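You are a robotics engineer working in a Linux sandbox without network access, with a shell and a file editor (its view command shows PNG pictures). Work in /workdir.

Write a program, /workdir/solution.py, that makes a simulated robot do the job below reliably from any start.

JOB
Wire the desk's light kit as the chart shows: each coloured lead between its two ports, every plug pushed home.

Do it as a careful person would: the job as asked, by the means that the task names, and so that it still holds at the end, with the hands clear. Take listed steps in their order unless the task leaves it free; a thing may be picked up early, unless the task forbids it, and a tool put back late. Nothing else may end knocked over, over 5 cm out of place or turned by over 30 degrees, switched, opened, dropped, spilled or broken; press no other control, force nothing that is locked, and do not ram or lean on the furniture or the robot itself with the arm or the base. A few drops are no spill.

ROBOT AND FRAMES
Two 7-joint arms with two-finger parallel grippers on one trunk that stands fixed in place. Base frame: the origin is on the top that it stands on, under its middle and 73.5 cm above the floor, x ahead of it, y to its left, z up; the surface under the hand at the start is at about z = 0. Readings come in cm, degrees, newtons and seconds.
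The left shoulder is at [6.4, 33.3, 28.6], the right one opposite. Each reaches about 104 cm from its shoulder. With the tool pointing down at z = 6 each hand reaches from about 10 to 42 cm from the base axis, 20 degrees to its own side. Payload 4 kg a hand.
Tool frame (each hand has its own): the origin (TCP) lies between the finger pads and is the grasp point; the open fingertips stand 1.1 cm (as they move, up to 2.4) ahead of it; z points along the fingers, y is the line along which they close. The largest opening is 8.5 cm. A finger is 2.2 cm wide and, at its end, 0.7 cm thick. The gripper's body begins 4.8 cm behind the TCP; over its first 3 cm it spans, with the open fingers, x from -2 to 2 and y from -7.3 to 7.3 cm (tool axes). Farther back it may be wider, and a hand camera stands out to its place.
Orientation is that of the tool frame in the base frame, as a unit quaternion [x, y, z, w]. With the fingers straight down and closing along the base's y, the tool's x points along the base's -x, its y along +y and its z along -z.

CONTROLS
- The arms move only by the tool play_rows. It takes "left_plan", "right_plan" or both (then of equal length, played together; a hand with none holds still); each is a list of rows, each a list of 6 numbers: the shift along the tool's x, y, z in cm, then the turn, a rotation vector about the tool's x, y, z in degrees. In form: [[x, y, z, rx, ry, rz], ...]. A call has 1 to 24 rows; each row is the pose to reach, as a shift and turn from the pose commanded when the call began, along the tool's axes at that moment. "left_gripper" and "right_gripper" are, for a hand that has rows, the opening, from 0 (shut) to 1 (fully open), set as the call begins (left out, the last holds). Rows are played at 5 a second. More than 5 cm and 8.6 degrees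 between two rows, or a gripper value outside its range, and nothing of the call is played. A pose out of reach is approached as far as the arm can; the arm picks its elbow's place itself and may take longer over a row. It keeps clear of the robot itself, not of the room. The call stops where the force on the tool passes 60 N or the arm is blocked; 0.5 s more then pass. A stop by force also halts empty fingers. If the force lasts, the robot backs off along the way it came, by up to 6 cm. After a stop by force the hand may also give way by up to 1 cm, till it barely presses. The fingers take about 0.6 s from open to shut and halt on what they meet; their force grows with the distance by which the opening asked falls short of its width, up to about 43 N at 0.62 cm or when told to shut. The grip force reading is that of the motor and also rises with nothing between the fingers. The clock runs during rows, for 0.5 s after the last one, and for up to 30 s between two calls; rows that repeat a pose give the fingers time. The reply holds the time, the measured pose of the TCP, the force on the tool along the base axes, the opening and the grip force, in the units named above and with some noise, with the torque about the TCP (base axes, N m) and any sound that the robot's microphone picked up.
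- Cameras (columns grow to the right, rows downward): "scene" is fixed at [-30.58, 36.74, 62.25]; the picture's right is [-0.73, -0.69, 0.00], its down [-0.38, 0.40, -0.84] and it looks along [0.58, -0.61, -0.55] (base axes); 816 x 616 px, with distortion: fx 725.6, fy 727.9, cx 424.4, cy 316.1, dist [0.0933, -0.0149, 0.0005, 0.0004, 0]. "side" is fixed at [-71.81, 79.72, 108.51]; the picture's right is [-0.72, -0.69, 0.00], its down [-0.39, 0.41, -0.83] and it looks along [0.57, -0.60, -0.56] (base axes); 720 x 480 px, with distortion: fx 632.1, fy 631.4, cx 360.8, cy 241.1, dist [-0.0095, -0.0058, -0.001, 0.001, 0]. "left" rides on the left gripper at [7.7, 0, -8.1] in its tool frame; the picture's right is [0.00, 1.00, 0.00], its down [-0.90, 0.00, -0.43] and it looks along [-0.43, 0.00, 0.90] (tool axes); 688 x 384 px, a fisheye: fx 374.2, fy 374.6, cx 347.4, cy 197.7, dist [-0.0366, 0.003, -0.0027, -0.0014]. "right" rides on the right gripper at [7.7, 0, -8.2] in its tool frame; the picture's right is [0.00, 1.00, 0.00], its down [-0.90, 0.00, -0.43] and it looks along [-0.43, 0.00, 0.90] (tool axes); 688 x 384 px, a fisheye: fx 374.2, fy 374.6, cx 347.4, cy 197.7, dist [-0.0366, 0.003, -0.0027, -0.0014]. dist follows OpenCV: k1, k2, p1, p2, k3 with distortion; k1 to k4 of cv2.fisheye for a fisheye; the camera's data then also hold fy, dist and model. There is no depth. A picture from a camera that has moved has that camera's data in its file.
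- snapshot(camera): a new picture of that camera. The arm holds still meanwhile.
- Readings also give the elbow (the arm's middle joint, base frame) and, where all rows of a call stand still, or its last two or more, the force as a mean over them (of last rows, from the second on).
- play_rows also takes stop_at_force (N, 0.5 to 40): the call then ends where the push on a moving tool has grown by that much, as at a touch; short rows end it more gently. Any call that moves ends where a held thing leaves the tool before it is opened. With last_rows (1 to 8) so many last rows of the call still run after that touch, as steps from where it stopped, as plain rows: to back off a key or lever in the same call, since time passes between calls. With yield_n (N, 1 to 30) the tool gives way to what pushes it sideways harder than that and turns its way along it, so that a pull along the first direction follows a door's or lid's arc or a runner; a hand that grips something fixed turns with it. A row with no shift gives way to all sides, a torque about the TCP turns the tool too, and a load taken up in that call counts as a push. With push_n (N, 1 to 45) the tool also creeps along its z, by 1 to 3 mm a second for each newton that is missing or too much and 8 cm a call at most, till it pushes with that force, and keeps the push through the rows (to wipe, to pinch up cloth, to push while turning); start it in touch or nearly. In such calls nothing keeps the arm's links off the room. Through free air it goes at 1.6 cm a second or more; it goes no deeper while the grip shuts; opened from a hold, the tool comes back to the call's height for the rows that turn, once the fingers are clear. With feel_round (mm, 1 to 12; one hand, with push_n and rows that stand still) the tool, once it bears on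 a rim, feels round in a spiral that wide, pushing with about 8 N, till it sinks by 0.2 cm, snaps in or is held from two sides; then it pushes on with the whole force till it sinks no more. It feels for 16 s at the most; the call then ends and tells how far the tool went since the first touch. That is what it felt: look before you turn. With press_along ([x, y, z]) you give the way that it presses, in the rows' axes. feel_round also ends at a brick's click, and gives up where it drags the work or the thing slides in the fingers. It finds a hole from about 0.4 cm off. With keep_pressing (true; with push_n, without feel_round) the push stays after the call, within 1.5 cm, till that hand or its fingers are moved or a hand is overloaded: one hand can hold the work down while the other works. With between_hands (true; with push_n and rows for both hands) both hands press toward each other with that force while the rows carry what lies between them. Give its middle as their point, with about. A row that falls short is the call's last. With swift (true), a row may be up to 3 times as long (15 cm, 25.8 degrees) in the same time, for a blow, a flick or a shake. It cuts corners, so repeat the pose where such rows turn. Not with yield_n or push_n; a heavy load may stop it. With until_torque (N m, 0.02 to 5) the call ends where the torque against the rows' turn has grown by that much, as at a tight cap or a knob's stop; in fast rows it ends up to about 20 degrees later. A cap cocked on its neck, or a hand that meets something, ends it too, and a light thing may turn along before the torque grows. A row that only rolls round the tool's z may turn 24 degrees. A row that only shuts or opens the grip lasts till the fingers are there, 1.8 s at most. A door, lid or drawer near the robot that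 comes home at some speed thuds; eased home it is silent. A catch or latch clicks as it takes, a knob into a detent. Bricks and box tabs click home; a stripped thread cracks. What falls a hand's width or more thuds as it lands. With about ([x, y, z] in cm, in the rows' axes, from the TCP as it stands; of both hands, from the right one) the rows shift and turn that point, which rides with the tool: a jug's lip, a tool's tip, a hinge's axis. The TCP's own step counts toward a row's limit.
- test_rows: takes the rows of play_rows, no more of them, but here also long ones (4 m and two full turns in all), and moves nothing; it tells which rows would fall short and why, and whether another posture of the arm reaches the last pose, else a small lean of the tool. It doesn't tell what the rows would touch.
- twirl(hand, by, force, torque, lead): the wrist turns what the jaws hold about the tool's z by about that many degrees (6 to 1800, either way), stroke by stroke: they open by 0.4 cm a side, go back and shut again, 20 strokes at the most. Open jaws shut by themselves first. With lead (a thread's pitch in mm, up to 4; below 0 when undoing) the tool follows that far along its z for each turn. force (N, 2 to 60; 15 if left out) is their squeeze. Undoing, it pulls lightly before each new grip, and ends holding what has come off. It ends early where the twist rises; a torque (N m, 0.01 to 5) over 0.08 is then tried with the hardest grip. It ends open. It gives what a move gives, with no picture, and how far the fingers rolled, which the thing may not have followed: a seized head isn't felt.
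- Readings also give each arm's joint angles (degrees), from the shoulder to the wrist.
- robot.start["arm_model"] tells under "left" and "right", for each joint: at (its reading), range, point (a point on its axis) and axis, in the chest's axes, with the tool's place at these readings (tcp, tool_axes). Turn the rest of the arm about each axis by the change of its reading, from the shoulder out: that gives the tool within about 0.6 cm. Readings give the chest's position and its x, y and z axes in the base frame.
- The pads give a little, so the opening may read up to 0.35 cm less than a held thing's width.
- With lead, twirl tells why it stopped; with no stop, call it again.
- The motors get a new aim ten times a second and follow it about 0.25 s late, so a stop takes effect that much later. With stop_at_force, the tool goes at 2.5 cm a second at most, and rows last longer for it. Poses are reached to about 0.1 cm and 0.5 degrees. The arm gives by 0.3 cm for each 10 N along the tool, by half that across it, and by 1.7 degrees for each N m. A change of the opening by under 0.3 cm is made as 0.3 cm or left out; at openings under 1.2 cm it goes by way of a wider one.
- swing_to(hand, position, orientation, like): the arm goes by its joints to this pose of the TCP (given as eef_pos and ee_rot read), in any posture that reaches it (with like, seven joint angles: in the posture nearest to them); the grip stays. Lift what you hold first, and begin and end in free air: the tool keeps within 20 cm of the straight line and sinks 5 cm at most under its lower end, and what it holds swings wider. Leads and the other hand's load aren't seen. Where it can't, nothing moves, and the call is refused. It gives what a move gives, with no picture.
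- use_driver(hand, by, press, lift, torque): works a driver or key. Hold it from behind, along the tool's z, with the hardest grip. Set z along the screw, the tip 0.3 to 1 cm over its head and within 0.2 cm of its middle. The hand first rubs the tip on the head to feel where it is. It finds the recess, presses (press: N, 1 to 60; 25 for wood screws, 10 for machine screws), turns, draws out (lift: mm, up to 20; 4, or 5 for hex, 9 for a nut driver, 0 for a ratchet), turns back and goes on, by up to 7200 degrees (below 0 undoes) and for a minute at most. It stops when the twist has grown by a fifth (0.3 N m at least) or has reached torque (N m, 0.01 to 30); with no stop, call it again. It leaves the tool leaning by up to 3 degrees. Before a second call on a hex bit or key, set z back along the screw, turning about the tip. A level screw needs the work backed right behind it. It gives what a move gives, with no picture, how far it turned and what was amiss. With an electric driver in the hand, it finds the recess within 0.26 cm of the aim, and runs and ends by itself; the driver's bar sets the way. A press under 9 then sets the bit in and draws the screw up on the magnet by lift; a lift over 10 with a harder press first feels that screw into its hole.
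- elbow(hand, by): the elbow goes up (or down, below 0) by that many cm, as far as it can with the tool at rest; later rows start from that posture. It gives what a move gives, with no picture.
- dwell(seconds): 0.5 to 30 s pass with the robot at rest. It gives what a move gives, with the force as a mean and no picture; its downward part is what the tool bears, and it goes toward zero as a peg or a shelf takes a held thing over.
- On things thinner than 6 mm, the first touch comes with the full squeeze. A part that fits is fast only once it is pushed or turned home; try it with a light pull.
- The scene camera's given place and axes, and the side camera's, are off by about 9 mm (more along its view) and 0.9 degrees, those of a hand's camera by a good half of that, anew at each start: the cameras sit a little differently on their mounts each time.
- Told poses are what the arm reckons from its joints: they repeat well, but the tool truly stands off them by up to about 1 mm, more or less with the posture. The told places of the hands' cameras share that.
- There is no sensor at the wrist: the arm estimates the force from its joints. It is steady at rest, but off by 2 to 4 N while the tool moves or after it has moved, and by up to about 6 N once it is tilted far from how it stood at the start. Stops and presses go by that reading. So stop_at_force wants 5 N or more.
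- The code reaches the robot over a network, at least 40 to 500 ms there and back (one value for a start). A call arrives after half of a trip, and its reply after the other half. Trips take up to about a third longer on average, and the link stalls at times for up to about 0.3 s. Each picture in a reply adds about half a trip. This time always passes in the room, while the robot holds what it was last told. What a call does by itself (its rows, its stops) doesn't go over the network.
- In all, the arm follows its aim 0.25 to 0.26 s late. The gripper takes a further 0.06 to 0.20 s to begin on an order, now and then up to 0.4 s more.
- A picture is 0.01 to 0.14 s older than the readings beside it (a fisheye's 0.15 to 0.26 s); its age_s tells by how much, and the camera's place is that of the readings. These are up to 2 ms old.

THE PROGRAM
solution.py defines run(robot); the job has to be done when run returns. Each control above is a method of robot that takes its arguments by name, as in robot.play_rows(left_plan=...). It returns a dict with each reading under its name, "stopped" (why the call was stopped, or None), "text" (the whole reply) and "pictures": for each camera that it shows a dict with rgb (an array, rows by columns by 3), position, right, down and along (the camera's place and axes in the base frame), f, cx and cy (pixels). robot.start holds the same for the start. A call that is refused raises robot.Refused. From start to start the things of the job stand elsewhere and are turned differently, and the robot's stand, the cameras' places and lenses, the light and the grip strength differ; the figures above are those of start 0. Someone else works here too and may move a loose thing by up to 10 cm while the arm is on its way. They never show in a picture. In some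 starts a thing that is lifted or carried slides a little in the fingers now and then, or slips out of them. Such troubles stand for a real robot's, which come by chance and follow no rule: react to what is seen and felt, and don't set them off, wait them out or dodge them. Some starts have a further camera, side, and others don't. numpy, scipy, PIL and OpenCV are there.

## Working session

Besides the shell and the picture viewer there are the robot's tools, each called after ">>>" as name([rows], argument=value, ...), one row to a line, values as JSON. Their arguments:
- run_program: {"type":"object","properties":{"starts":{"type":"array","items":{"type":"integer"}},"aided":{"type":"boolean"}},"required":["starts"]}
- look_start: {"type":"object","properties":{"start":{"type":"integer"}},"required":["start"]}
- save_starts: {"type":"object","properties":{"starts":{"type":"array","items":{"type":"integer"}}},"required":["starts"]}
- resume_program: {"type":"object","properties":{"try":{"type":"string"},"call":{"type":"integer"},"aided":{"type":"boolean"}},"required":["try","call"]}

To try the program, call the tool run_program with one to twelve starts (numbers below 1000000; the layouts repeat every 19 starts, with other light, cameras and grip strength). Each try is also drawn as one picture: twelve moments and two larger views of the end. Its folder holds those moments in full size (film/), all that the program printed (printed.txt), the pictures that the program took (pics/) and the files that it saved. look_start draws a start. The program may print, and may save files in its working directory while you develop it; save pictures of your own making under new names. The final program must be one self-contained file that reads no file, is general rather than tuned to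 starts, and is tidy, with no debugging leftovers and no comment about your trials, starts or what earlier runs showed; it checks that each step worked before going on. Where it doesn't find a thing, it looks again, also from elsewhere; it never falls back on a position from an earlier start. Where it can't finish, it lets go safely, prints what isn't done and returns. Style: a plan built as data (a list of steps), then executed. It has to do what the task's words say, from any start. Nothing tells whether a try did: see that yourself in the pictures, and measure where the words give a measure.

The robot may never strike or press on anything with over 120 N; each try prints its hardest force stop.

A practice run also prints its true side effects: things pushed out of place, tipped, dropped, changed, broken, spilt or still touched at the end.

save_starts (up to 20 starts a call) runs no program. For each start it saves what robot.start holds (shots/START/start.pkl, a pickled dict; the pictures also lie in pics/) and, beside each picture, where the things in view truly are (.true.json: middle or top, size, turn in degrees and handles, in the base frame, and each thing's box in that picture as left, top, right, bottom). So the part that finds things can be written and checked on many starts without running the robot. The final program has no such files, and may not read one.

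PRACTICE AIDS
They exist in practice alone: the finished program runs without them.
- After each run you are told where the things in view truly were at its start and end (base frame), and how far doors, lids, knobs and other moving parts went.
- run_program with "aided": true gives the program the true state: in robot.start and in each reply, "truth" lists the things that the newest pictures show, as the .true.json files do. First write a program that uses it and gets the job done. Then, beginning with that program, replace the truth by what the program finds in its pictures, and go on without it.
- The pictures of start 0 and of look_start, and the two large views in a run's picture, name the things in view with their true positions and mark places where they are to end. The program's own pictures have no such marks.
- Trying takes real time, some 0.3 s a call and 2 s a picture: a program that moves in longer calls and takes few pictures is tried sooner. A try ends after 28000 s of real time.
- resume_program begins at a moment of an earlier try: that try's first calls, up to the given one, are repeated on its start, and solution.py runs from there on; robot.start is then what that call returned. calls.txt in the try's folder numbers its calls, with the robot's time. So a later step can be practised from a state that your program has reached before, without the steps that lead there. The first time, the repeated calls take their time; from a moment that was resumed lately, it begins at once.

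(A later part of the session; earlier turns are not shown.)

```bash
cd /workdir && cat src/g_plan.py
```

```text
# ---------------------------------------------------------------- choosing what to do next

WIRING = {"black": ("PAD", "POWER USB"), "red": ("POWER 12 V", "DIMMER IN"),
          "yellow": ("DIMMER A", "SPOT"), "blue": ("DIMMER B", "STRIP")}
CARRY_HEIGHT = 6.3
LEANS = (0, 4, -4, 7, -7, 10, -10, 14, -14, 17, -17, 20, -20)  # of the hand towards the tip of a plug that it takes


@dataclass
class Carry:
    """One thing picked up and set down: a plug taken to a port or, without a port, a lead laid elsewhere."""
    plug: Plug
    grasp: tuple
    opening: float
    goal: tuple
    cost: float
    hand: Hand
    lift: float
    port: str = None
    roll: float = 0.0
    long_way: bool = False
    cord_point: np.ndarray = None
    posture: np.ndarray = None
    outcome: tuple = None

    def resembles(self, other):
        return self.hand is other.hand and all(np.allclose(a[0], b[0], atol=1.5) and np.allclose(a[1], b[1], atol=0.1)
                                               for a, b in ((self.grasp, other.grasp), (self.goal, other.goal)))

    def path(self, board):
        """The tool's poses from over the grasp to the goal, and up again. A plug is held up where only mat is behind it."""
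        (p, R), (goal, facing), inward = self.grasp, self.goal, board.axes[:, 0]
        sight = facing @ np.subtract([0, 0, 1.8], CAMERA_PLACE)
        back = inward * (np.clip(CARRY_HEIGHT * sight @ inward / -sight[2] + 0.6, 3.6, 9) if self.port else 0)
        free = p - inward * (1.5 if self.plug.port else 0)
        lifted = free + UP * self.lift
        over = (goal - back + UP * (CARRY_HEIGHT - PORT_HEIGHT if self.port else self.lift), facing)
        half_turn = Rot.from_rotvec(Rot.from_matrix(R.T @ facing).as_rotvec() / 2).as_matrix()
        halfway = (lifted + over[0]) / 2, turn(180 * self.long_way) @ R @ half_turn
        return [(p - HOVER * R[:, 2], R), (p, R), (free, R), (lifted, R), halfway, over, (goal, facing),
                (goal - 5 * facing[:, 2], facing)]


def carried(pose, source, target):
    """The pose that a tool takes when it moves the frame source onto the frame target."""
    change = target[1] @ source[1].T
    return target[0] + change @ (pose[0] - source[0]), change @ pose[1]


def plug_balls(plug):
    wide = plug.colour == "black"
    return with_radius(plug.world(np.outer([-1.9, -0.7, 0, 0.7, 1.9], [1, 0, 0])),
                       [0.4, *[0.88 if wide else 0.75] * 3, 0.6 if wide else 0.35])


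def furniture(board):
    """Balls along the edges that fingers coming from above could meet: the board, its neighbours, the robot's feet."""
    edges = [[(6, -27.3, 1.4), (-0.3, -27.3, 1.4), (-0.4, -24, 1.6), (-0.5, 32, 1.8)],
             [(4, -25.4, 4), (0, -25.4, 4), (0, 30.5, 4)], [(4, -25.4, 5.9), (0, -25.4, 5.9), (0, 30.5, 5.9)],
             [(1.2, -25, 7), (1.2, 30.5, 7)], [(4, -25, 7), (4, 30.5, 7)],
             [(4, 34, 3.4), (-6.5, 34, 3.4), (-6.5, 42, 3.4)], [(-20, 44, 4), (4, 44, 4)],
             [(-19, -38, 2), (4, -38, 2)], [(-17, -38, 7.5), (4, -38, 7.5)]]
    points = [board.world(resample(np.array(edge, float), 0.6)) for edge in edges]
    circle = np.array([[np.cos(a), np.sin(a), 0] for a in np.linspace(0, 2 * np.pi, 48)])
    points += [circle * 5 + [x, y, z] for x, y, _ in FEET for z in (1, 5, 9)]
    return with_radius(np.vstack(points), 0.3)


FEET = np.array([[0, 0, 0], [6, 33, 0], [6, -33, 0]])


def on_mat(board, points):
    """Which points lie on the free part of the desk."""
    x, y, _ = np.moveaxis(board.local(points), -1, 0)
    feet = np.linalg.norm(points[..., None, :2] - FEET[:, :2], axis=-1).min(-1)
    return (x < -1.2) & (y > -31) & (y < 33) & (feet > 6.5) & (points[..., 0] > 4)


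def clearance(p, R, opening, balls, over_plug=False):
    """For a batch of grasps, the room between the balls and the fingers with the space that they close on."""
    near = balls[np.linalg.norm(balls[:, None, :2] - p[None, :, :2], axis=2).min(1) < 13]
    q = (near[None, :, :3] - p[:, None]) @ R
    q[..., 1] = abs(q[..., 1])
    boxes = finger_boxes(opening)
    boxes[0, 0, 1] = 0
    room = np.full(q.shape[:2], 3.0)
    for low, high in boxes:
        room = np.minimum(room, np.linalg.norm(np.maximum(0, np.maximum(low - q, q - high)), axis=2) - near[:, 3])
    if over_plug:
        covering = (near[:, 2] > 1.5) & (near[:, 3] != 0.3) & (abs(q[..., 0]) < 3.0) & (q[..., 1] < 0.9)
        room[covering] = np.minimum(room[covering], 0)
    return room.min(1, initial=3.0)


def grasp_pose(point, yaw, lean, roll, opening, bite=0.6, floor=0.1):
    """Tool pose for a pinch at a point: bite deep in the fingers, or as deep as the floor under their tips allows."""
    R, tip = tool_down(yaw, lean, roll), fingertip(opening)
    droop = 1.1 * abs(R[2, 0]) + (opening / 2 + 0.7) * abs(R[2, 1])
    bite = min(bite, (point[2] - floor - droop) / -R[2, 2])
    return point - (tip - bite) * R[:, 2], R, bite


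@cache
def plug_holds(colour, opening):
    """Tool poses that take a lying plug for plugging it in, in the plug's own frame, and how unhandy each is."""
    height = half_body(colour)[2]
    choices = [(facing, lean, back + max(0.0, 0.042 * lean - 0.1)) for facing in (-1, 1) for lean in LEANS
               for back in (0.3, 0.75) if back < 0.5 or lean < 10]
    p, R, _ = map(np.array, zip(*[grasp_pose(np.array([-back, 0, height]), 180 * (facing < 0), -facing * lean, 0, opening)
                                  for facing, lean, back in choices]))
    return p - UP * height, R, [(lean / 14) ** 2 * 0.7 + back - 0.3 + 0.5 * (facing > 0) for facing, lean, back in choices]


def headings_along(line):
    """The directions of a line's strides seen from above, in radians, without jumps."""
    x, y = np.diff(line[:, :2], axis=0).T
    return np.unwrap(np.arctan2(y, x))


def dragged(line, anchored, index, shift, twist):
    """How a lead comes to lie for a batch of moves, each taking its line at an index, shifting and turning it there.

    The lead is a springy chain whose ends, the plugs, have most of the friction; an anchored first plug stays put.
    Gives the points of the line and the headings between them.
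    """
    count, lengths = len(line), np.linalg.norm(np.diff(line[:, :2], axis=0), axis=1)
    start = np.r_[line[0, :2], headings_along(line)]
    bends, follows = np.diff(np.eye(count + 1)[2:], axis=0), np.tri(count, count - 1, -1)
    spring = 1000 * bends.T @ bends
    friction = np.r_[20, np.ones(count - 2), 20] * np.where(line[:, 2] > 0.9, 0.1, 1)
    friction[:2] += 1e4 * anchored
    held = abs(np.arange(count) - np.clip(index, 0.5, count - 1.5)[:, None]) < 1.1
    flat = line[:, 0] + 1j * line[:, 1]
    state, points = np.tile(start, (len(index), 1)), np.tile(flat, (len(index), 1))
    for part in [*np.linspace(0, 1, 9)[1:], 0]:
        pinned = held & (part > 0)
        goal = (flat - flat[index, None]) * np.exp(1j * np.radians(twist * part))[:, None]
        goal = np.where(pinned, goal + (flat[index] + part * shift)[:, None], points)
        for _ in range(3):
            links = lengths * np.exp(1j * state[:, 2:])
            slopes = np.concatenate([np.broadcast_to([1, 1j], (*points.shape, 2)), 1j * links[:, None] * follows], 2)
            weighted = slopes.conj().transpose(0, 2, 1) * np.where(pinned, 1e4, friction / (abs(goal - points) + 0.3))[:, None]
            pull = (weighted @ (goal - points)[..., None]).real - spring @ (state - 0.8 * start)[..., None]
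            state = state + np.linalg.solve((weighted @ slopes).real + spring, pull)[..., 0]
            points = state[:, :2] @ [[1], [1j]] + lengths * np.exp(1j * state[:, 2:]) @ follows.T
    return np.stack([points.real, points.imag, points.real * 0 + line[:, 2]], 2), state[:, 2:]


def crowding(room):
    return np.where(room < 0.08, 100, 0) + 6 * np.maximum(0, 0.6 - room) ** 2 + 0.2 * np.maximum(0, 1.5 - room)


def loop_of(board, ports):
    """Where a lead will run once it is plugged into both ports."""
    a, b = (PORTS[name][0] for name in ports)
    radius = abs(a - b) / 2
    leg = SEATED + TIP + max(0.0, CORD_LENGTH + 0.5 - np.pi * radius) / 2 + 0.5
    bow = [(-leg - radius * np.sin(t), (a + b) / 2 + (a - b) / 2 * np.cos(t), 3.3) for t in np.linspace(0, np.pi, 12)]
    return board.world(resample(np.array([(0, a, 3.7), *bow, (0, b, 3.7)]), 0.5))


def depth_in(points, loop):
    """How far points lie inside a loop, seen from above; below 0 outside it."""
    outline = loop[:, :2].astype(np.float32)
    return np.array([cv2.pointPolygonTest(outline, (float(x), float(y)), True) for x, y, _ in points])


def crosses(line, other):
    """Whether two lines of points meet, seen from above."""
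    a, b = (resample(np.array(points)[:, :2], 0.4) for points in (line, other))
    return np.linalg.norm(a[:, None] - b, axis=2).min() < 0.3


def side_by_side(colour, other):
    """Whether the chart has these two leads beside each other, so that they have no reason to cross."""
    a, b = (sorted(PORTS[port][0] for port in WIRING[name]) for name in (colour, other))
    return a[1] < b[0] or b[1] < a[0]


class Planner:
    """Chooses the next carry from the leads as they lie."""

    def __init__(self, hands, hand, leads, under, tries, barred):
        self.hands, self.hand, self.board = hands, hand, hand.board
        self.leads, self.under, self.tries, self.barred = leads, under, tries, barred
        self.fixed = furniture(self.board)
        self.loops = {colour: loop_of(self.board, ports) for colour, ports in WIRING.items()}
        self.loose = [plug for lead in leads.values() for plug in lead.plugs if not plug.home]
        self.chance = np.random.default_rng(sum(tries.values()))
        self.arrivals = cache(self.arrivals)

    def partner(self, plug):
        return next(other for other in self.leads[plug.colour].plugs if other is not plug)

    def cord_from(self, plug):
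        lead = self.leads[plug.colour]
        return lead.cord if lead.plugs[0] is plug else np.vstack([plug.world([-TIP, 0, 0]), lead.cord[-2::-1]])

    def line_to(self, plug):
        """The whole lead as points, from its other plug's middle to this one's."""
        partner = self.partner(plug)
        return np.vstack([partner.centre, partner.world([-TIP, 0, 0]), self.cord_from(plug)[-2::-1], plug.centre])

    def route(self, plug, port):
        """The way over the desk that the plug takes to the port."""
        return [plug.centre, *self.board.world([(-x, PORTS[port][0], PORT_HEIGHT) for x in (7, SEATED)])]

    def hooks(self, colour, way):
        """Whether carrying this lead along the way would take it back over one that it lies under, and link the two."""
        return any(crosses(way, self.line_to(self.leads[other].plugs[0]))
                   for other in self.under[colour] if side_by_side(colour, other))

    def sweep(self, plug, headings):
        """By how many degrees the plug has to turn for a lead with these headings to end as a plain bow, with no curl."""
        first, last = np.degrees(headings[..., 0]), np.degrees(headings[..., -1])
        bow = -180 if self.port_for(plug) == WIRING[plug.colour][0] else 180
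        return 360 * np.round((first + bow) / 360) + self.board.yaw - last

    def port_for(self, plug):
        left, right = WIRING[plug.colour]
        other = self.partner(plug)
        if plug.port or other.port:
            return plug.port or (left if other.port == right else right)
        return left if self.board.local(plug.centre)[1] > self.board.local(other.centre)[1] else right

    def others(self, colour):
        """Balls for everything but the lead of this colour."""
        leads = [lead for lead in self.leads.values() if lead.colour != colour and lead.plugs]
        return np.vstack([self.fixed] + [plug_balls(plug) for lead in leads for plug in lead.plugs]
                         + [with_radius(resample(lead.cord, 0.4), 0.24) for lead in leads])

    def arrivals(self, colour, port, opening):
        """The holds with which an arm reaches the port: the hold's number, the arm, its roll and pose there, the cost."""
        p, R, costs = plug_holds(colour, opening)
        found = []
        for hand in self.hands:
            home = seated_plug(hand.board, colour, port)
            for roll in (0,) if colour == "black" else (0, 10, -10, 18, -18):
                axes = home.axes @ turn(roll=roll)
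                goal, facing = home.centre + p @ axes.T, axes @ R
                reached = np.minimum(hand.ease(goal, facing), hand.ease(goal + [-3.6, 0, 2.6], facing)) > 0
                found += [(k, hand, roll, (goal[k], facing[k]), costs[k] + 0.06 * abs(roll) + 0.5 * (hand is not self.hand))
                          for k in np.flatnonzero(reached)]
        return found

    def insertions(self, plug, port, balls, plays=(0.3, 0.45, 0.7), margin=0.0):
        """Ways to take the plug to the port that have room and seem in reach, the best first."""
        found = []
        for play in plays:
            opening = 2 * (half_body(plug.colour)[1] + play)
            p, R, _ = plug_holds(plug.colour, opening)
            p, R = plug.world(p), plug.axes @ R
            room = crowding(clearance(p, R, opening, balls, True) - margin) + 5 * (0.7 - play) ** 2
            eases = {hand: hand.ease_from_above(p, R) - margin for hand in self.hands}
            found += [Carry(plug, (p[k], R[k]), opening, goal, cost + room[k] + 0.15 * max(0, 3 - eases[hand][k]) ** 2,
                            hand, CARRY_HEIGHT - plug.centre[2], port, roll)
                      for k, hand, roll, goal, cost in self.arrivals(plug.colour, port, opening)
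                      if room[k] < 50 and eases[hand][k] > 0]
        return sorted(found, key=lambda carry: carry.cost)

    def with_postures(self, carries):
        """Those of the carries for which their arm has a posture, the best first."""
        found = []
        for hand in self.hands:
            mine, kinds = [], set()
            for carry in carries:
                kind = tuple(np.round(np.r_[carry.grasp[1][:, :2].ravel() * 20, carry.goal[1][:, :2].ravel() * 20,
                                            carry.goal[0] / 3]))
                if carry.hand is hand and kind not in kinds and len(mine) < 28 and not any(map(carry.resembles, self.barred)):
                    mine.append(carry)
                    kinds.add(kind)
            if mine:
                postures, strains = hand.chain.postures([x.path(hand.board) for x in mine], hand.obstacles, hand.joints)
                found += [replace(carry, posture=q, cost=carry.cost + 0.1 * strain)
                          for carry, q, strain in zip(mine, postures, strains) if strain < 100]
        return sorted(found, key=lambda carry: carry.cost)

    def own_balls(self, plug, beyond):
        """The plug's partner, and its cord from some centimetres on."""
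        return np.vstack([plug_balls(self.partner(plug)), with_radius(self.cord_from(plug)[beyond:], 0.24)])

    def covering(self, plug):
        """What the lead will span once this plug is home: its whole loop, or one leg of it."""
        if self.partner(plug).port:
            return self.loops[plug.colour]
        y = PORTS[self.port_for(plug)][0]
        return self.board.world([(0, y - 0.4, 3), (-9, y - 0.4, 3), (-9, y + 0.4, 3), (0, y + 0.4, 3)])

    def trapped(self, colour, area):
        """For the loose plugs of other colours, how surely each would come to lie under the area."""
        return [(float(np.clip(1 + (depth_in([plug.centre], area)[0] + 1.8) / 2, 0, 1)), plug)
                for plug in self.loose if plug.colour != colour and not plug.port]

    def ways_after(self, plug, balls, nearer=0.0, wider=0.0):
        """Ways for the partner of this plug from where it is likely to lie, or near there, once this one is home."""
        y = PORTS[self.port_for(plug)][0]
        offset = self.board.local(self.partner(plug).centre)[1] - y
        side, pulled = np.sign(offset), np.clip((abs(offset) - 6) / 14, 0, 1)
        centre = [-10.5 - (3 - nearer) * pulled, y + side * (10 + 6.5 * pulled + wider), half_body(plug.colour)[2]]
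        axes = turn(self.board.yaw + side * (57 + (35 - 5 * nearer) * pulled))
        port = next(name for name in WIRING[plug.colour] if name != self.port_for(plug))
        return self.insertions(Plug(plug.colour, self.board.world(centre), axes), port, balls, (0.45,))

    def stranding(self, plug):
        """How likely it is that plugging this one in first drags its partner to where no arm can take it."""
        return np.mean([not self.ways_after(plug, self.fixed, *off) for off in ((0, 0), (4, 0), (0, 2), (4, 2))])

    def harm(self, plug):
        """How much trouble it makes for the rest of the job to plug this one in now."""
        colour, loop, area = plug.colour, self.loops[plug.colour], self.covering(plug)
        waiting = {other.colour for other in self.loose} - {colour}
        harm = 8 * sum(risk for risk, _ in self.trapped(colour, area))
        harm += 2 * sum(risk for risk, _ in self.trapped(colour, loop))
        harm += 1.5 * sum(depth_in(self.leads[other].cord, loop).max() > 0 for other in waiting)
        harm += 4 * len(self.under[colour] & waiting)
        harm += 6 * sum(crosses(self.route(other, self.port_for(other)), area) and crosses(self.line_to(other), area)
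                        for other in self.loose if side_by_side(colour, other.colour))
        if not self.partner(plug).port:
            ways = self.ways_after(plug, self.others(colour))
            harm += 2 + (min(0.5 * ways[0].cost, 2.5) if ways else 3)
            harm += 14 * max(0.0, self.stranding(plug) - self.stranding(self.partner(plug)))
        return harm

    def plugging(self, plug, port):
        """The ways to plug this one in from where it lies; none if it should rather be laid elsewhere first."""
        tried, shifted = self.tries[port, "plug"], self.tries[port, "shift"]
        if plug.quality <= 0.7 or tried > 2 + 2 * shifted or (shifted < 3 and self.hooks(plug.colour, self.route(plug, port))):
            return []
        long_way = not plug.port and 180 < abs(self.sweep(plug, headings_along(self.line_to(plug)))) < 250 and shifted < 3
        balls = np.vstack([self.others(plug.colour), self.own_balls(plug, 4)])
        return [replace(carry, long_way=long_way) for carry in self.insertions(plug, port, balls)]

    def choose(self):
        """The carries that would serve best now, the best first."""
        direct, ranked = {plug: self.plugging(plug, self.port_for(plug)) for plug in self.loose}, []
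        for plug, ways in direct.items():
            port = self.port_for(plug)
            harm = self.harm(plug) + 1.5 * self.tries[port, "plug"] + 1.5 * self.tries[port, "shift"] * (not ways)
            # A lead that can't be taken at either end has to be moved sooner or later, so that counts for less.
            detour = 6 if ways or direct.get(self.partner(plug)) else 3
            ranked.append((harm + (ways[0].cost if ways else detour), harm, detour, plug))
            log('  rank', plug.colour, port, plug.centre, round(plug.yaw), round(plug.quality, 2), 'harm', round(harm, 1), 'way', round(ways[0].cost, 1) if ways else None)
        lowest, best = np.inf, []
        for estimate, harm, detour, plug in sorted(ranked, key=lambda entry: entry[0]):
            if estimate < lowest:
                cost, ways = self.work_out(plug, self.with_postures(direct[plug]), detour)
                if harm + cost < lowest:
                    lowest, best = harm + cost, ways
        return best

    def work_out(self, plug, ways, detour):
        """The cost and the carries of dealing with this plug next, which may mean moving it, or one in its way, first."""
        if not ways:
            ways = self.shifts(plug)
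            return detour + max(0, ways[0].cost - 9) if ways else np.inf, ways
        for risk, other in self.trapped(plug.colour, self.covering(plug)):
            if risk > 0.7 and self.tries[self.port_for(other), "shift"] < 2:
                freeing = self.shifts(other, self.loops[plug.colour])
                return (ways[0].cost, freeing) if freeing and freeing[0].cost < 15 else (ways[0].cost + 8, ways)
        return ways[0].cost, ways

    def handholds(self, plug, line, balls):
        """Places on the line of the lead where fingers have room and reach: cost, index on the line, pose, opening, arm."""
        found, bodies = [], {0: self.partner(plug), len(line) - 1: plug}
        for i in [i for i, body in bodies.items() if body.quality > 0.7 and not body.home] + list(range(2, len(line) - 2)):
            heading = bodies[i].axes[:, 0] if i in bodies else line[i + 1] - line[i - 1]
            yaw = np.degrees(np.arctan2(heading[1], heading[0]))
            choices = list(product((180, 0), (0, 10, -10, 20, -20), (0, 12, -12) if i in bodies else (0,)))
            opening, *depth = (2 * half_body(plug.colour)[1] + 0.8,) if i in bodies else (1.7, 1.5, 0.0)
            p, R, _ = map(np.array, zip(*[grasp_pose(line[i], yaw + flip, lean, roll, opening, *depth)
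                                          for flip, lean, roll in choices]))
            costs = crowding(clearance(p, R, opening, balls) - 0.1) + 0.8 * (i not in bodies) + 0.08 * (len(line) - i) \
                + 3 * (line[i, 2] > 1) + [(lean / 14) ** 2 + 0.15 * abs(roll) + 100 * (abs(lean) + abs(roll) > 30)
                                          + 0.4 * (np.cos(np.radians(yaw + flip)) > 0.5) for flip, lean, roll in choices]
            for hand in self.hands:
                ease = hand.ease_from_above(p, R)
                found += [(costs[k] + 0.15 * max(0, 3 - ease[k]) ** 2 + 0.5 * (hand is not self.hand), i, (p[k], R[k]), opening, hand)
                          for k in np.flatnonzero((costs < 50) & (ease > 0))]
        return found

    def tugs(self, plug, line, balls):
        """Moves of the lead picked by chance, that an arm can make: the carry, its index on the line, its shift and twist."""
        holds, found = self.handholds(plug, line, balls), []
        leads = balls[len(self.fixed):]
        overhead = np.linalg.norm(line[:, None, :2] - leads[leads[:, 2] > 2, :2], axis=2).min(initial=9) < 1.5
        odds = np.exp(-np.array([hold[0] for hold in holds]) / 2)
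        for k in self.chance.choice(len(holds), 2500, p=odds / odds.sum()) if holds else ():
            cost, i, grasp, opening, hand = holds[k]
            shift, twist = self.chance.uniform(2, 14) * np.exp(2j * np.pi * self.chance.random()), self.chance.normal(0, 22)
            place = line[i] + [shift.real, shift.imag, 0.15]
            taut = self.partner(plug).home and np.linalg.norm(place - line[1]) > 0.92 * (i - 1)
            if len(found) < 500 and not taut and on_mat(self.board, place):
                goal = carried(grasp, (line[i], np.eye(3)), (place, turn(twist)))
                if hand.ease_from_above(goal[0][None], goal[1][None]) > 0.5:
                    body = {0: self.partner(plug), len(line) - 1: plug}.get(i)
                    carry = Carry(body or plug, grasp, opening, goal, cost + 0.12 * abs(shift) + 0.01 * abs(twist), hand,
                                  0.8 if overhead else 2.5, cord_point=None if body else line[i])
                    found.append((carry, i, shift, twist))
        return found

    def prospect(self, plug, port, balls):
        """How badly a plug would lie for plugging in, allowing for its coming to lie a little off."""
        ways = self.insertions(plug, port, balls, (0.45,))
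        if ways:
            safe = self.insertions(plug, port, balls, (0.45,), margin=1.0)
            return 0.4 * min(ways[0].cost, 7) + (0.3 * min(safe[0].cost, 7) if safe else 3)
        p, R = (np.array([x]) for x in grasp_pose(plug.centre, plug.yaw + 180, 0, 0, 2.8)[:2])
        return 9 + 2 * max(0, 1.5 - clearance(p, R, 2.8, balls, True)[0]) \
            + 0.4 * max(0, 3 - max(hand.ease(p, R)[0] for hand in self.hands))

    def shifts(self, plug, avoid=None):
        """Ways to lay the plug where it can be picked up, by pulling at its lead, the best first."""
        colour, port, balls, partner = plug.colour, self.port_for(plug), self.others(plug.colour), self.partner(plug)
        line = self.line_to(plug)
        tugs = self.tugs(plug, line, balls)
        if not tugs:
            return []
        carries, *moves = zip(*tugs)
        lines, headings = dragged(line, partner.home, *map(np.array, moves))
        crossings = np.linalg.norm(lines[:, :, None, :2] - balls[len(self.fixed)::2, :2], axis=3).min(2, initial=9) < 0.9
        costs = 0.25 * np.minimum(crossings.sum(1), 8) + 3 * np.maximum(0, 2.5 - np.linalg.norm(lines[:, -1] - plug.centre, axis=1))
        costs += 30 * np.maximum(0, ((headings[:, 5:] - headings[:, :-5]) ** 2).sum(1) / 25 - 0.45)
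        costs += 0.04 * np.maximum(0, abs(self.sweep(plug, headings)) - 130)
        costs += 6 * (~on_mat(self.board, lines) & on_mat(self.board, line)).sum(1)
        for other in {x.colour for x in self.loose} - {colour}:
            for ends in (lines[:, -1], lines[:, 0])[:1 if partner.home else 2]:
                risk = np.clip(1 + (depth_in(ends, self.loops[other]) + 2.5) / 2, 0, 1)
                costs += risk * (5 if self.loops[other] is avoid else 0.4)
        prospects, found = {}, []
        for k in np.argsort(costs + [carry.cost for carry in carries])[:300]:
            laid = replace(plug, centre=lines[k, -1] * [1, 1, 0] + UP * half_body(colour)[2], axes=turn(np.degrees(headings[k, -1])))
            spot = (*np.round(laid.centre[:2]), round(laid.yaw / 15))
            if spot not in prospects:
                prospects[spot] = self.prospect(laid, port, balls) + 8 * self.hooks(colour, self.route(laid, port))
            found.append(replace(carries[k], cost=carries[k].cost + costs[k] + prospects[spot], outcome=(laid.centre, round(laid.yaw), prospects[spot], costs[k])))
        found = [replace(carry, cost=carry.cost + self.brushing(carry, balls)) for carry in sorted(found, key=lambda x: x.cost)[:80]]
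        return self.with_postures(sorted((carry for carry in found if carry.cost < 100), key=lambda x: x.cost))

    def brushing(self, carry, balls):
        """How much the fingers would run into on the way of a shift."""
        p, R = map(np.array, zip(*spread(carry.path(self.board)[3:-1], 1.5, 20)))
        room = clearance(p, R, carry.opening, balls)
        return 100 * (clearance(p, R, carry.opening, self.fixed).min() < 0.1) + 7 * max(0, 0.4 - room.min()) \
            + 8 * self.hooks(carry.plug.colour, p)
```

```bash
cd /workdir && cat src/h_job.py src/y_dev.py; cat build.py faults.py
```

```text
# ---------------------------------------------------------------- the steps

# Views of the ports: the camera's yaw and lean, how far it is before them, and the end of the row that it favours.
PORT_VIEWS = [(90, 0, 10, 0), (50, 8, 13, 0), (0, 12, 15, 1), (0, 12, 15, -1), (-50, 8, 13, 0), (-90, 0, 10, 0)]
MOST_CARRIES = 45


class Setback(Exception):
    """A step did not come off."""


def require(condition, trouble):
    if not condition:
        raise Setback(trouble)


def camera_at(p, R):
    """The tool pose that puts the hand's camera at p."""
    return p - R @ CAMERA_PLACE, R


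class Job:
    """The steps of the job, and what is known between them. A step may return further steps to be done next."""

    def __init__(self, robot):
        self.left, self.right = self.hands = [Hand(robot, side) for side in ("left", "right")]
        for hand, other in (self.hands, self.hands[::-1]):
            hand.obstacles = np.vstack([MAST_BALLS, other.rest_balls])
        self.hand, self.port_views, self.calibrated, self.barred = self.right, [], [], []
        self.views, self.leads, self.under, self.clicked, self.tries = [], {}, {}, set(), Counter()
        self.carry, self.held, self.vain_looks = None, None, 0

    def missing(self):
        """The ports whose plugs were not seen to be home at the last look."""
        home = {plug.port for lead in self.leads.values() for plug in lead.plugs if plug.home}
        return [(colour, port) for colour, ports in WIRING.items() for port in ports if port not in home]

    def park(self):
        require(self.hand.travel(*self.hand.rest, self.hand.rest_joints), "the arm did not get to its resting place")

    def use(self, hand):
        """Hands the desk over to this arm."""
        if hand is not self.hand:
            self.park()
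            self.hand = hand

    def seek_board(self):
        """Looks for the row of ports, from one place after another."""
        for x, y in [(17, -16), (14, 2), (20, -30), (11, -14), (24, -12)]:
            if self.hand.travel(*camera_at([x, y, 20], tool_down(0, 12))) and (board := find_board(self.hand.look())):
                self.left.board = self.right.board = board
                return
        raise Setback("the kit's board was not found")

    def view_ports(self):
        """Takes pictures of the empty ports from several sides, where this arm gets a good view with ease."""
        hand, board = self.hand, self.hand.board
        hand.grip(2)
        for yaw, lean, back, end in PORT_VIEWS:
            R, places = tool_down(yaw * hand.outward, lean), board.world([(-back, y, 20) for y in range(-27, 40, 3)])
            rays = np.array([board.port(name) for name in PORTS]) - places[:, None]
            across, down, ahead = np.moveaxis(rays @ R @ CAMERA_AXES, 2, 0)
            shown = ((abs(across) < 1.1 * ahead) & (abs(down) < 0.48 * ahead) & (np.linalg.norm(rays, axis=2) < 32)).sum(1)
            poses = [camera_at(place, R) for place in places]
            postures, strains = hand.chain.postures([[pose] for pose in poses], hand.obstacles, hand.joints)
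            k = np.argmax(shown - 0.08 * strains + 0.15 * end * hand.outward * places[:, 1])
            if strains[k] < 100 and shown[k] and hand.travel(*poses[k], postures[k]):
                self.port_views.append((hand.look(), self.hands.index(hand)))

    def calibrate(self):
        """Works out where the ports are, and how each hand's camera sits on its mount."""
        require(self.port_views, "the ports were not seen")
        for hand, fit in zip(self.hands, adjust(*zip(*self.port_views), self.hand.board)):
            if fit:
                hand.mount, hand.board = fit
                self.calibrated.append(hand)
        require(self.calibrated, "the pictures of the ports do not agree")

    def plugged(self, views, colour):
        """The plugs of this colour that are seen in their ports."""
        board, found = self.hand.board, []
        for port in WIRING[colour]:
            home = seated_plug(board, colour, port)
            plug = fit_plug(views, board, home, [0.5, 0.05, 0, 0, 0, 1])
            short = (home.centre - plug.centre) @ board.axes[:, 0]
            log('   port', port, round(plug.quality, 2), round(short, 2), port in self.clicked)
            if plug.quality > (0.45 if port in self.clicked else 0.75) and short < 1:
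                found.append(replace(plug, home=short < (0.25 if port in self.clicked else 0.1)))
            else:
                self.clicked.discard(port)
        return found

    def survey(self):
        """Looks down on the desk till all the leads are made out, or there is no further place to look from."""
        if self.hand not in self.calibrated:
            self.use(self.calibrated[0])
        hand, board = self.hand, self.hand.board
        views = self.views = []
        for stations in ([(-1, 15, 36), (-1, -13, 36)], [(-6, 28, 32), (-6, 1, 32), (-6, -26, 32)]):
            places = board.world(stations)
            places[:, 1] = np.clip(places[:, 1], hand.base[1] - 58, hand.base[1] + 58)
            for place in places[::1 if hand.aim[0][1] > places[:, 1].mean() else -1]:
                if hand.travel(*camera_at(place, tool_down(180, -5))):
                    if hand.width < 8:
                        hand.grip(8.5)
                    views.append(hand.look())
            require(views, "the arm did not get over the desk")
            self.leads = {colour: find_lead(views, board, colour, self.plugged(views, colour)) for colour in WIRING}
            if all(lead.plugs and all(x.home or x.quality > 0.7 for x in lead.plugs) for lead in self.leads.values()):
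                break
        found = {colour: lead for colour, lead in self.leads.items() if lead.plugs}
        self.under = {colour: {other for other in found if other != colour and lies_under(views, lead, found[other])}
                      for colour, lead in found.items()}
        log('  under', self.under)

    def decide(self):
        """Lists the steps of the next carry; none once the job is done."""
        if not self.missing() or sum(self.tries.values()) >= MOST_CARRIES:
            return []
        planner = Planner(self.calibrated, self.hand, self.leads, self.under, self.tries, self.barred)
        ways = planner.choose()
        if not ways:
            self.tries["look"] += 1
            self.vain_looks += 1
            other = self.calibrated[self.calibrated.index(self.hand) - 1]
            return [(self.use, other), (self.survey,), (self.decide,)] if self.vain_looks < 4 else []
        first, self.vain_looks = ways[0], 0
        self.tries[planner.port_for(first.plug), "plug" if first.port else "shift"] += 1
        log('CARRY', first.plug.colour, first.port, first.hand.side, first.plug.centre, round(first.plug.yaw), 'grasp', first.grasp[0], first.grasp[1][:, 2], 'FWD' if first.grasp[1][:, 0] @ first.plug.axes[:, 0] < 0 else 'REV', 'goal', first.goal[0], first.cord_point, round(first.cost, 1), round(first.opening, 1), first.roll, first.posture.round())
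        log('OUTCOME', first.outcome, round(np.degrees(Rot.from_matrix(first.goal[1] @ first.grasp[1].T).as_rotvec()[2])), bool(planner.partner(first.plug).port), first.lift) if not first.port else 0
        middle = [(self.bring,), (self.push_home,)] if first.port else [(self.bring,), (self.set_down,)]
        return [(self.use, first.hand), (self.approach, [way for way in ways if way.hand is first.hand][:4]),
                (self.take_aim,), (self.pinch,), *middle, (self.let_go,), (self.survey,), (self.decide,)]

    def approach(self, ways):
        """Goes over the plug, for the first of these ways that the arm can follow to its end."""
        for self.carry in ways:
            hover, *rest = self.carry.path(self.hand.board)
            self.hand.grip(self.carry.opening)
            if self.hand.travel(*hover, self.carry.posture) and self.hand.can_follow(*rest):
                return
            self.barred.append(self.carry)
        raise Setback("the arm can't follow the way")

    def take_aim(self):
        """Checks from close by that the lead still lies there, and corrects the grasp."""
        hand, carry = self.hand, self.carry
        view, old = hand.look(), carry.plug
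        if carry.cord_point is None:
            plug = fit_plug([view], hand.board, old, [0.4, 0.4, 0, 0, 0, 8])
            log('    aim', plug.centre - old.centre, round(plug.yaw - old.yaw, 1), round(plug.quality, 2))
            require(plug.quality > 0.65 and np.linalg.norm(plug.centre - old.centre) < 0.9, "the plug is not where it was")
            plug = plug if plug.port else tilted([*self.views, view], hand.board, plug)
            carry.plug, carry.grasp = plug, carried(carry.grasp, (old.centre, old.axes), (plug.centre, plug.axes))
        else:
            p, R = carry.grasp
            offset = cord_offset(view, hand.board, old.colour, carry.cord_point, R[:, 1])
            log('    aim cord', offset)
            require(offset is not None, "the cord is not where it was")
            carry.grasp = p + offset * R[:, 1], R

    def pinch(self):
        hand, carry = self.hand, self.carry
        p, R = carry.grasp
        hand.move((p - 6 * R[:, 2], R))
        arrived = hand.move((p, R), step=0.4, stop_at_force=7)
        require(np.linalg.norm(hand.pose[0] - p) < (0.4 if arrived else 0.25), "the fingers came down on something")
        hand.grip(0)
        self.held = Plug(carry.plug.colour, (carry.plug.centre - hand.pose[0]) @ R * [1, 0, 1], R.T @ carry.plug.axes)
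        require(self.has_hold(), "the fingers did not close on what they were meant to")

    def has_hold(self):
        if self.carry.cord_point is not None:
            return 0.12 < self.hand.width < 0.8
        return abs(self.hand.width - 2 * half_body(self.held.colour)[1]) < 0.22

    def bring(self):
        """Lifts what is held and takes it over its goal, giving up if the cord is caught on something."""
        arrived = self.hand.move(*self.carry.path(self.hand.board)[2:-2], step=0.5, stop_at_force=12)
        require(self.has_hold(), "it slipped out of the fingers")
        self.barred += [] if arrived else [self.carry]
        require(arrived, "the lead is caught, or the arm can't go on")

    def set_down(self):
        self.hand.move(self.carry.goal, step=0.4, stop_at_force=7)
        self.held = None

    def line_up(self, pitch):
        """Looks how the plug sits in the fingers. Gives the tool pose at which it is home, with its nose raised by pitch."""
        hand, (p, R) = self.hand, self.hand.pose
        if np.linalg.norm(hand.aim[0] - p) > 0.12:
            hand.aim = hand.pose
        believed = replace(self.held, centre=p + R @ self.held.centre, axes=R @ self.held.axes)
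        plug = fit_plug([hand.look()], hand.board, believed, [0.3, 0, 0.15, 0, 0, 0])
        log('    held', (plug.centre - believed.centre) @ believed.axes, Rot.from_matrix(believed.axes.T @ plug.axes).as_rotvec(degrees=True), round(plug.quality, 2), 'believed', believed.centre)
        require(plug.quality > 0.4, "the plug is not seen in the fingers")
        home = seated_plug(hand.board, plug.colour, self.carry.port)
        return carried((p, R), (plug.centre, plug.axes), (home.centre, home.axes @ turn(0, pitch, self.carry.roll)))

    def push_home(self):
        """Sets the plug to the port, feels for the hole if it bears on the rim, and pushes till it clicks."""
        hand, inward = self.hand, self.hand.board.axes[:, 0]
        lookout = hand.aim
        for pitch in (0, 7, -7):
            goal, R = self.line_up(pitch)

            def short():
                return (goal - hand.pose[0]) @ inward

            hand.clicked = False
            require(hand.move((goal - 1.6 * inward, R), step=0.5, stop_at_force=12), "the way to the port is barred")
            hand.move((goal + 1.2 * inward, R), step=0.25, stop_at_force=12)
            log('    touch', round(short(), 2), hand.pose[0] - goal)
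            if 0.75 < short() < 1.5 and not hand.clicked and self.has_hold():
                hand.play([hand.aim] * 5, push_n=25, feel_round=4, press_along=(inward @ R).tolist())
                log('    felt', round(short(), 2), hand.pose[0] - goal)
            # The arm gives, so the push grows with the distance by which it is sent past the port.
            seat = hand.pose[0] + short() * inward
            for past in (1.3, 1.9, 2.5):
                if short() < 0.85 and not hand.clicked and self.has_hold() and -hand.force @ inward < 34:
                    hand.move((seat + past * inward, R), step=0.15, stop_at_force=36)
                    log('    pushed', round(short(), 2), hand.pose[0] - goal, hand.clicked)
            hand.move((seat - short() * inward, R), settle=0)
            require(self.has_hold(), "it slipped out of the fingers")
            if hand.clicked:
                self.clicked.add(self.carry.port)
            if hand.clicked or short() < 0.1:
                self.held = None
                return
            require(hand.move((seat - (short() + 2.5) * inward, R), lookout, step=0.4, stop_at_force=30), "the plug is stuck")
        raise Setback("the plug did not go in")

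    def put_back(self):
        """After a setback, lays what the fingers still hold where it came from."""
        hand = self.hand
        if self.held is not None and hand.width > 0.12:
            (p, R), (back, facing) = hand.aim, self.carry.grasp
            if self.carry.plug.port:
                back = back - hand.board.axes[:, 0] * 5 - UP * (PORT_HEIGHT - half_body(self.held.colour)[2])
            if np.linalg.norm(p - back) > 0.5:
                high = max(p[2], back[2] + 2)
                p = p - hand.board.axes[:, 0] * np.clip(hand.board.local(p)[0] + 4, 0, 2) * bool(self.carry.port)
                hand.move((p, R), (np.r_[back[:2], high], facing), (back, facing), step=0.5, stop_at_force=12)
        self.held = None

    def let_go(self):
        """Opens the fingers no more than is needed and takes them up out of the leads."""
        hand = self.hand
        if hand.width < 1.9:
            hand.grip(max(hand.width + 1.0, self.carry.opening if self.carry else 0))
        p, R = hand.aim
        if p[2] < 10:
            hand.move((p - 5 * R[:, 2], R), step=1.5, settle=0)
        hand.move((np.r_[hand.aim[0][:2], max(hand.aim[0][2], 12)], hand.aim[1]), settle=0)
        if not hand.glide(hand.raised(hand.aim[0], 16)):
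            hand.swing(hand.raised(hand.aim[0], 22), hand.aim[1], hand.joints)


def run(robot):
    job = Job(robot)
    opening = [(job.use, job.left), (job.seek_board,), (job.view_ports,), (job.use, job.right), (job.view_ports,),
               (job.calibrate,), (job.use, job.left), (job.survey,), (job.decide,)]
    recovery = [(job.put_back,), (job.let_go,), (job.survey,), (job.decide,)]
    plan, setbacks = list(opening), 0
    while plan:
        step, *arguments = plan.pop(0)
        log(' step', step.__name__, job.hand.side, round(job.hand.reply['clock']))
        try:
            plan = (step(*arguments) or []) + plan
        except (Setback, robot.Refused) as setback:
            print(f"{step.__name__}: {setback}")
            log('SETBACK', step.__name__, setback)
            setbacks += 1
            plan = list(recovery if setbacks < 30 else recovery[:2] if setbacks == 30 else [])
            if not job.calibrated:
                plan = list(opening) if setbacks < 3 else []
    job.hand.travel(*job.hand.rest, job.hand.rest_joints)
    for colour, port in job.missing():
        print(f"Not done: the {colour} plug is not home in {port}.")
    if not job.missing():
        print("All four leads are wired as the chart shows, with every plug home.")


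import pickle, time, os, traceback
LOG = open("log.txt", "w")
SHOTS = []
np.set_printoptions(suppress=True, precision=2, linewidth=220)
def log(*a): print(*a, file=LOG, flush=True)
def dump(hand, reply):
    import inspect
    tag = inspect.stack()[2].function
    pic = dict(reply["pictures"][hand.side]); pic["rgb"] = cv2.imencode(".png", pic["rgb"])[1]
    T = reply.get("truth"); T = T["things"] if isinstance(T, dict) else T
    s = dict(tag=tag, side=hand.side, pic=pic, pose=hand.pose, width=hand.width, truth=T, q=hand.joints, mount=hand.mount, mat=np.tile(np.median(hand.mat_colours, 0), (3000, 1)).astype(np.float16) if len(hand.mat_colours) else hand.mat_colours,
             board=hand.board and (hand.board.x, hand.board.y, hand.board.yaw))
    with open("shots.stream", "ab") as f: pickle.dump(s, f)
    SHOTS.append(0)
    log("    SHOT", len(SHOTS) - 1, tag, [(t["name"][:3], t["centre"], round((t["yaw"] + 270) % 360 - 180), t["tilt"]) for t in T or [] if "plug" in t["name"]] if tag not in ("view_ports", "seek_board") else "")
_run = run
def run(robot):
    try: _run(robot)
    except BaseException:
        log(traceback.format_exc()); raise
import glob,sys,re
final=len(sys.argv)>1
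s=''.join(open(f).read() for f in sorted(glob.glob('/workdir/src/[a-w]_*.py')))
if final:
    s=''.join(l for l in s.splitlines(True) if not re.match(r'\s*(log|dump)\(',l))
else: s+=open('/workdir/src/y_dev.py').read()
compile(s,'solution.py','exec')
open('/workdir/solution.py','w').write(s)
print(len(s.splitlines()),'lines')

import inspect
_rng = np.random.default_rng(int.from_bytes(os.urandom(4), 'little'))
_play, _pinch, _n = Hand.play, Job.pinch, [0]
def play(self, poses, grip=None, **options):
    names = [f.function for f in inspect.stack()[1:5]]
    if self.width > 1 and len(poses) > 3 and _n[0] < 4 and not self.clicked_now() and ('bring' in names or 'push_home' in names) and 'push_n' not in options and _rng.random() < 0.09:
        k = int(_rng.integers(1, len(poses)))
        if not _play(self, poses[:k], grip, **options): return False
        _n[0] += 1
        log('FAULT drop at', self.pose[0], names)
        _play(self, [self.aim] * 4, 3.6); _play(self, [self.aim] * 3, 0)
        poses = poses[k:]
    return _play(self, poses, grip, **options)
Hand.clicked_now = lambda self: False
Hand.play = play
def pinch(self):
    _pinch(self)
    if self.carry.port and _rng.random() < 0.3:
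        ch = np.array([_rng.uniform(-0.5, 0.5), 0, _rng.uniform(-0.2, 0.2), 0, _rng.uniform(-9, 9), 0])
        log('FAULT slide', ch)
        self.held = self.held.moved(ch)
Job.pinch = pinch
```

```bash
cd /workdir && ls; ls tries 2>/dev/null | tail -30; cat sm.py; cat t16.py; cat t35.py; cat t32.py; cat dev.py
```

```text
ba0.py
build.py
camlib.py
dev.py
faults.py
kin.py
lay.py
laydraw.py
lg.sh
log.txt
mo.py
mont.py
mv.py
old
pics
pr.py
probe_tail.py
runs
sh.py
shifts.pkl
shots
sm.py
solution.py
src
start0
sv.py
t1.py
t10.py
t11.py
t12.py
t13.py
t14.py
t15.py
t16.py
t17.py
t18.py
t19.py
t2.py
t20.py
t21.py
t22.py
t23.py
t24.py
t25.py
t26.py
t27.py
t28.py
t29.py
t3.py
t30.py
t31.py
t32.py
t33.py
t34.py
t35.py
t4.py
t5.py
t6.py
t7.py
t8.py
t9.py
v
import sys,re,glob
for d in sorted(glob.glob(f'/workdir/runs/{sys.argv[1]}*')):
    L=open(d+'/log.txt').read().splitlines();print('==',d.split('/')[-1]);cur=''
    for l in L:
        t=l.strip()
        if t.startswith('adjust'): print('  ',re.sub(r'np.int64|array|[() ]+',' ',t[t.index('] 0.')+1:]).replace('  ',' '))
        elif t.startswith('CARRY'):
            if cur: print(cur)
            m=re.match(r'CARRY (\w+) (.*?) (left|right) (\[.*?\]) (\S+) grasp (\[.*?\]) (\[.*?\]) (\w+) goal (\[.*?\]) (None|\[.*?\]) (\S+) (\S+) (\S+)',t).groups()
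            f=lambda s:','.join('%.0f'%float(x) for x in s.strip('[]').split()[:2])
            z=abs(float(m[6].strip('[]').split()[2]))
            cur=f" {m[0][:3]} {m[1] if m[1]!='None' else 'SHIFT'+('' if m[9]=='None' else ' cord '+f(m[9]))+'>'+f(m[8])} {m[2][0]} {f(m[3])},{m[4]} {m[7][0]}{'' if z>.999 else '~'} o{m[11]}"+(f' r{m[12]}' if float(m[12]) else '')
        elif t.startswith('aim ['):
            v=[float(x) for x in re.findall(r'-?\d+\.?\d*',t)]
            if max(abs(v[0]),abs(v[1]))>.3 or v[4]<.88 or abs(v[3])>3: cur+=f' |aim {v[0]},{v[1]},{v[3]} q{v[4]}'
        elif t.startswith('tilt'):
            v=[float(x) for x in re.findall(r'-?\d+\.?\d*',t)]
            if abs(v[0])>=4: cur+=f' |tilt {v[0]} q{v[-1]}'
        elif t.startswith('test'): cur+=' |REFUSED'
        elif t.startswith('aim cord'): cur+=' |c'+t[8:14]
        elif t.startswith('held'):
            v=[float(x) for x in re.findall(r'-?\d+\.?\d*',t)]
            if abs(v[0])>.2 or abs(v[2])>.12 or abs(v[4])>2.5 or v[6]<.85: cur+=f' |held x{v[0]} z{v[2]} p{v[4]} q{v[6]}'
        elif t.startswith(('touch','felt','pushed')):
            v=[float(x) for x in re.findall(r'-?\d+\.?\d*',t)];cur+=f' |{t[0]}{v[0]}'+(f'({v[2]},{v[3]})' if t[0]!='t' and max(abs(v[2]),abs(v[3]))>.14 else '')+(' NOCLICK' if 'False' in t else '')
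        elif t.startswith('FAULT'): cur+=' **'+t[6:t.index(']')+1]
        elif t.startswith(('SETBACK','Traceback')): cur+=' !!'+t[8:]
    print(cur)
from dev import *
import dev
class Rb: start=pickle.load(open('shots/0/start.pkl','rb'))
def replay(run,idx,quiet=True):
    S=shots(run);J=Job(Rb);J.calibrated=J.hands
    for h in J.hands: h.board=Board(*[s for s in S[:max(idx)+1] if s['side']==h.side and s['board']][-1]['board'])
    for h in J.hands:
        if h.side==S[idx[0]]['side']: J.hand=h;h.joints=S[idx[-1]]['q']
        else: h.joints=h.rest_joints
    V=[mk(S[k]) for k in idx];l=dev.log
    import re
    txt=open(f'runs/{run}/log.txt').read();txt=txt[txt.index(f'SHOT {idx[-1]} '):];txt=txt[:txt.index('  under')]
    J.clicked={m[0] for m in re.findall(r'port ([A-Z0-9 ]+?) (-?\d+\.\d+) (\S+) True',txt)}
    if quiet: dev.log=lambda *a:0
    J.leads={c:find_lead(V,J.hand.board,c,J.plugged(V,c)) for c in WIRING};dev.log=l
    for L in J.leads.values():
        for p in L.plugs: p.home=bool(p.port)
    f={c:L for c,L in J.leads.items() if L.plugs}
    J.under={c:{o for o in f if o!=c and lies_under(V,f[c],f[o])} for c in f}
    return J,V,S
if __name__=='__main__':
    run=sys.argv[1];idx=list(map(int,sys.argv[2].split(',')))
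    J,V,S=replay(run,idx,len(sys.argv)<4);t=time.time()
    w=Planner(J.hands,J.hand,J.leads,J.under,Counter(),[]).choose();print(time.time()-t,J.under)
    for c in w[:3]: print('->',c.plug.colour,c.port,c.hand.side,c.grasp[0],c.grasp[1][:,2],c.goal[0],c.cord_point,round(c.cost,1),c.opening,c.roll,c.posture.round(),c.outcome)
    ims=[]
    for v in V:
        im=overlay(v,J.leads.values(),2)
        if w:
            for (p,R),col in((w[0].grasp,(0,255,0)),(w[0].goal,(0,255,255))):
                for sg in(1,-1):
                    q=p+np.array([[-1.1,sg*w[0].opening/2,2.4],[1.1,sg*w[0].opening/2,2.4]])@R.T
                    cv2.polylines(im,[np.round(v.pixels(q)*2).astype(np.int32)],False,col,2)
        ims.append(im)
    tile(ims,1)
from t16 import *
# overlays of several states: run:idx ...
ims=[]
for arg in sys.argv[1:]:
    run,idx=arg.split(':');show=None
    if '/' in idx: idx,show=idx.split('/')
    idx=list(map(int,idx.split(',')))
    J,V,S=replay(run,idx)
    print(arg,J.under)
    for L in J.leads.values(): print('  ',L.colour,[(p.centre.round(1).tolist(),round(p.yaw),round(p.quality,2),p.port) for p in L.plugs])
    print('   truth',[(t['name'][:3],t['centre'],round((t['yaw']+270)%360-180),t['tilt']) for t in S[idx[-1]]['truth'] or [] if 'plug' in t['name'] and abs(t['centre'][2]-3.7)>0.25])
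    for k in ([int(c) for c in show] if show else range(2)):
        v=V[k];c=v.pixels(J.hand.board.world([-8,float(np.clip(J.hand.board.local(v.p)[1],-8,14)),0]))
        im=overlay(v,J.leads.values(),2);x=int(np.clip(c[0]*2-350,0,1376-700));y=int(np.clip(c[1]*2-230,0,768-480))
        ims.append(im[y:y+480,x:x+700])
tile(ims,2)
from t16 import *
run=sys.argv[1];idx=list(map(int,sys.argv[2].split(',')))
J,V,S=replay(run,idx)
P=Planner(J.hands,J.hand,J.leads,J.under,Counter(),[])
print(vars(J.hand.board))
for plug in P.loose:
    if plug.colour!=sys.argv[3]: continue
    print('== plug',plug.centre,round(plug.yaw))
    colour, port, balls, partner = plug.colour, P.port_for(plug), P.others(plug.colour), P.partner(plug)
    line = np.vstack([partner.centre, partner.world([-TIP, 0, 0]), P.cord_from(plug)[-2::-1], plug.centre])
    H=P.handholds(plug,line,balls)
    for i in range(len(line)):
        for h in J.hands:
            m=[x for x in H if x[1]==i and x[4] is h]
            if m: print(i,line[i],h.side,len(m),round(min(x[0] for x in m),1))
    T=P.tugs(plug,line,balls)
    print(len(T),Counter((t[0].hand.side,t[1]) for t in T))
    wp=P.with_postures
    def spy(c):
        for x in c[:12]: print('   ',x.hand.side,x.grasp[0],x.goal[0],round(x.cost,1),x.outcome)
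        r=wp(c);print('  postures',len(c),len(r));return r
    P.with_postures=spy
    w=P.shifts(plug)
    P.with_postures=wp
    for x in w[:3]: print(' ->',x.hand.side,x.grasp[0],x.goal[0],round(x.cost,1),x.outcome)
import pickle,sys,os,glob,time
def log(*a): print(*a)
def dump(*a,**k): pass
for f in sorted(glob.glob('/workdir/src/[a-w]_*.py')): exec(compile(open(f).read(),f,'exec'))
np.set_printoptions(suppress=True,precision=2,linewidth=220)
def shots(run):
    d=f'/workdir/runs/{run}/'
    if os.path.exists(d+'shots.pkl'): return pickle.load(open(d+'shots.pkl','rb'))
    S=[];f=open(d+'shots.stream','rb')
    while True:
        try: s=pickle.load(f)
        except Exception: return S
        s['pic']['rgb']=cv2.imdecode(s['pic']['rgb'],1);S.append(s)
def mk(s,m=None): return View(s['pic'],s['pose'],s['width'],s.get('mount',np.zeros(6)) if m is None else m,s.get('mat',np.array([[160,182,160.]])))
def u8(a): return np.clip(a,0,255).astype(np.uint8)
def tile(ims,cols,name='v/a.png'):
    ims=[u8(i) if i.ndim==3 else np.dstack([u8(i)]*3) for i in ims]
    h=max(i.shape[0] for i in ims);w=max(i.shape[1] for i in ims)
    ims=[np.pad(i,((0,h-i.shape[0]+2),(0,w-i.shape[1]+2),(0,0))) for i in ims]
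    while len(ims)%cols: ims.append(ims[0]*0)
    cv2.imwrite('/workdir/'+name,np.vstack([np.hstack(ims[k:k+cols]) for k in range(0,len(ims),cols)])[:,:,::-1])
def things(t): return t['things'] if isinstance(t,dict) else (t or [])
def overlay(v,leads,sc=1):
    im=cv2.resize(u8(v.rgb),None,fx=sc,fy=sc,interpolation=cv2.INTER_CUBIC)
    def P(p): return (v.pixels(p)+.5)*sc-.5
    for L in leads:
        for p in L.plugs:
            for part in plug_parts(p.colour)[:3]:
                cv2.polylines(im,[cv2.convexHull(np.round(P(p.world(part))*16).astype(np.int32))],True,(255,0,255),1,cv2.LINE_AA,4)
        for q in (P(L.cord) if len(L.cord) else []): cv2.circle(im,tuple(np.round(q*16).astype(int).tolist()),24,(255,255,255),-1,cv2.LINE_AA,4)
    return im
```

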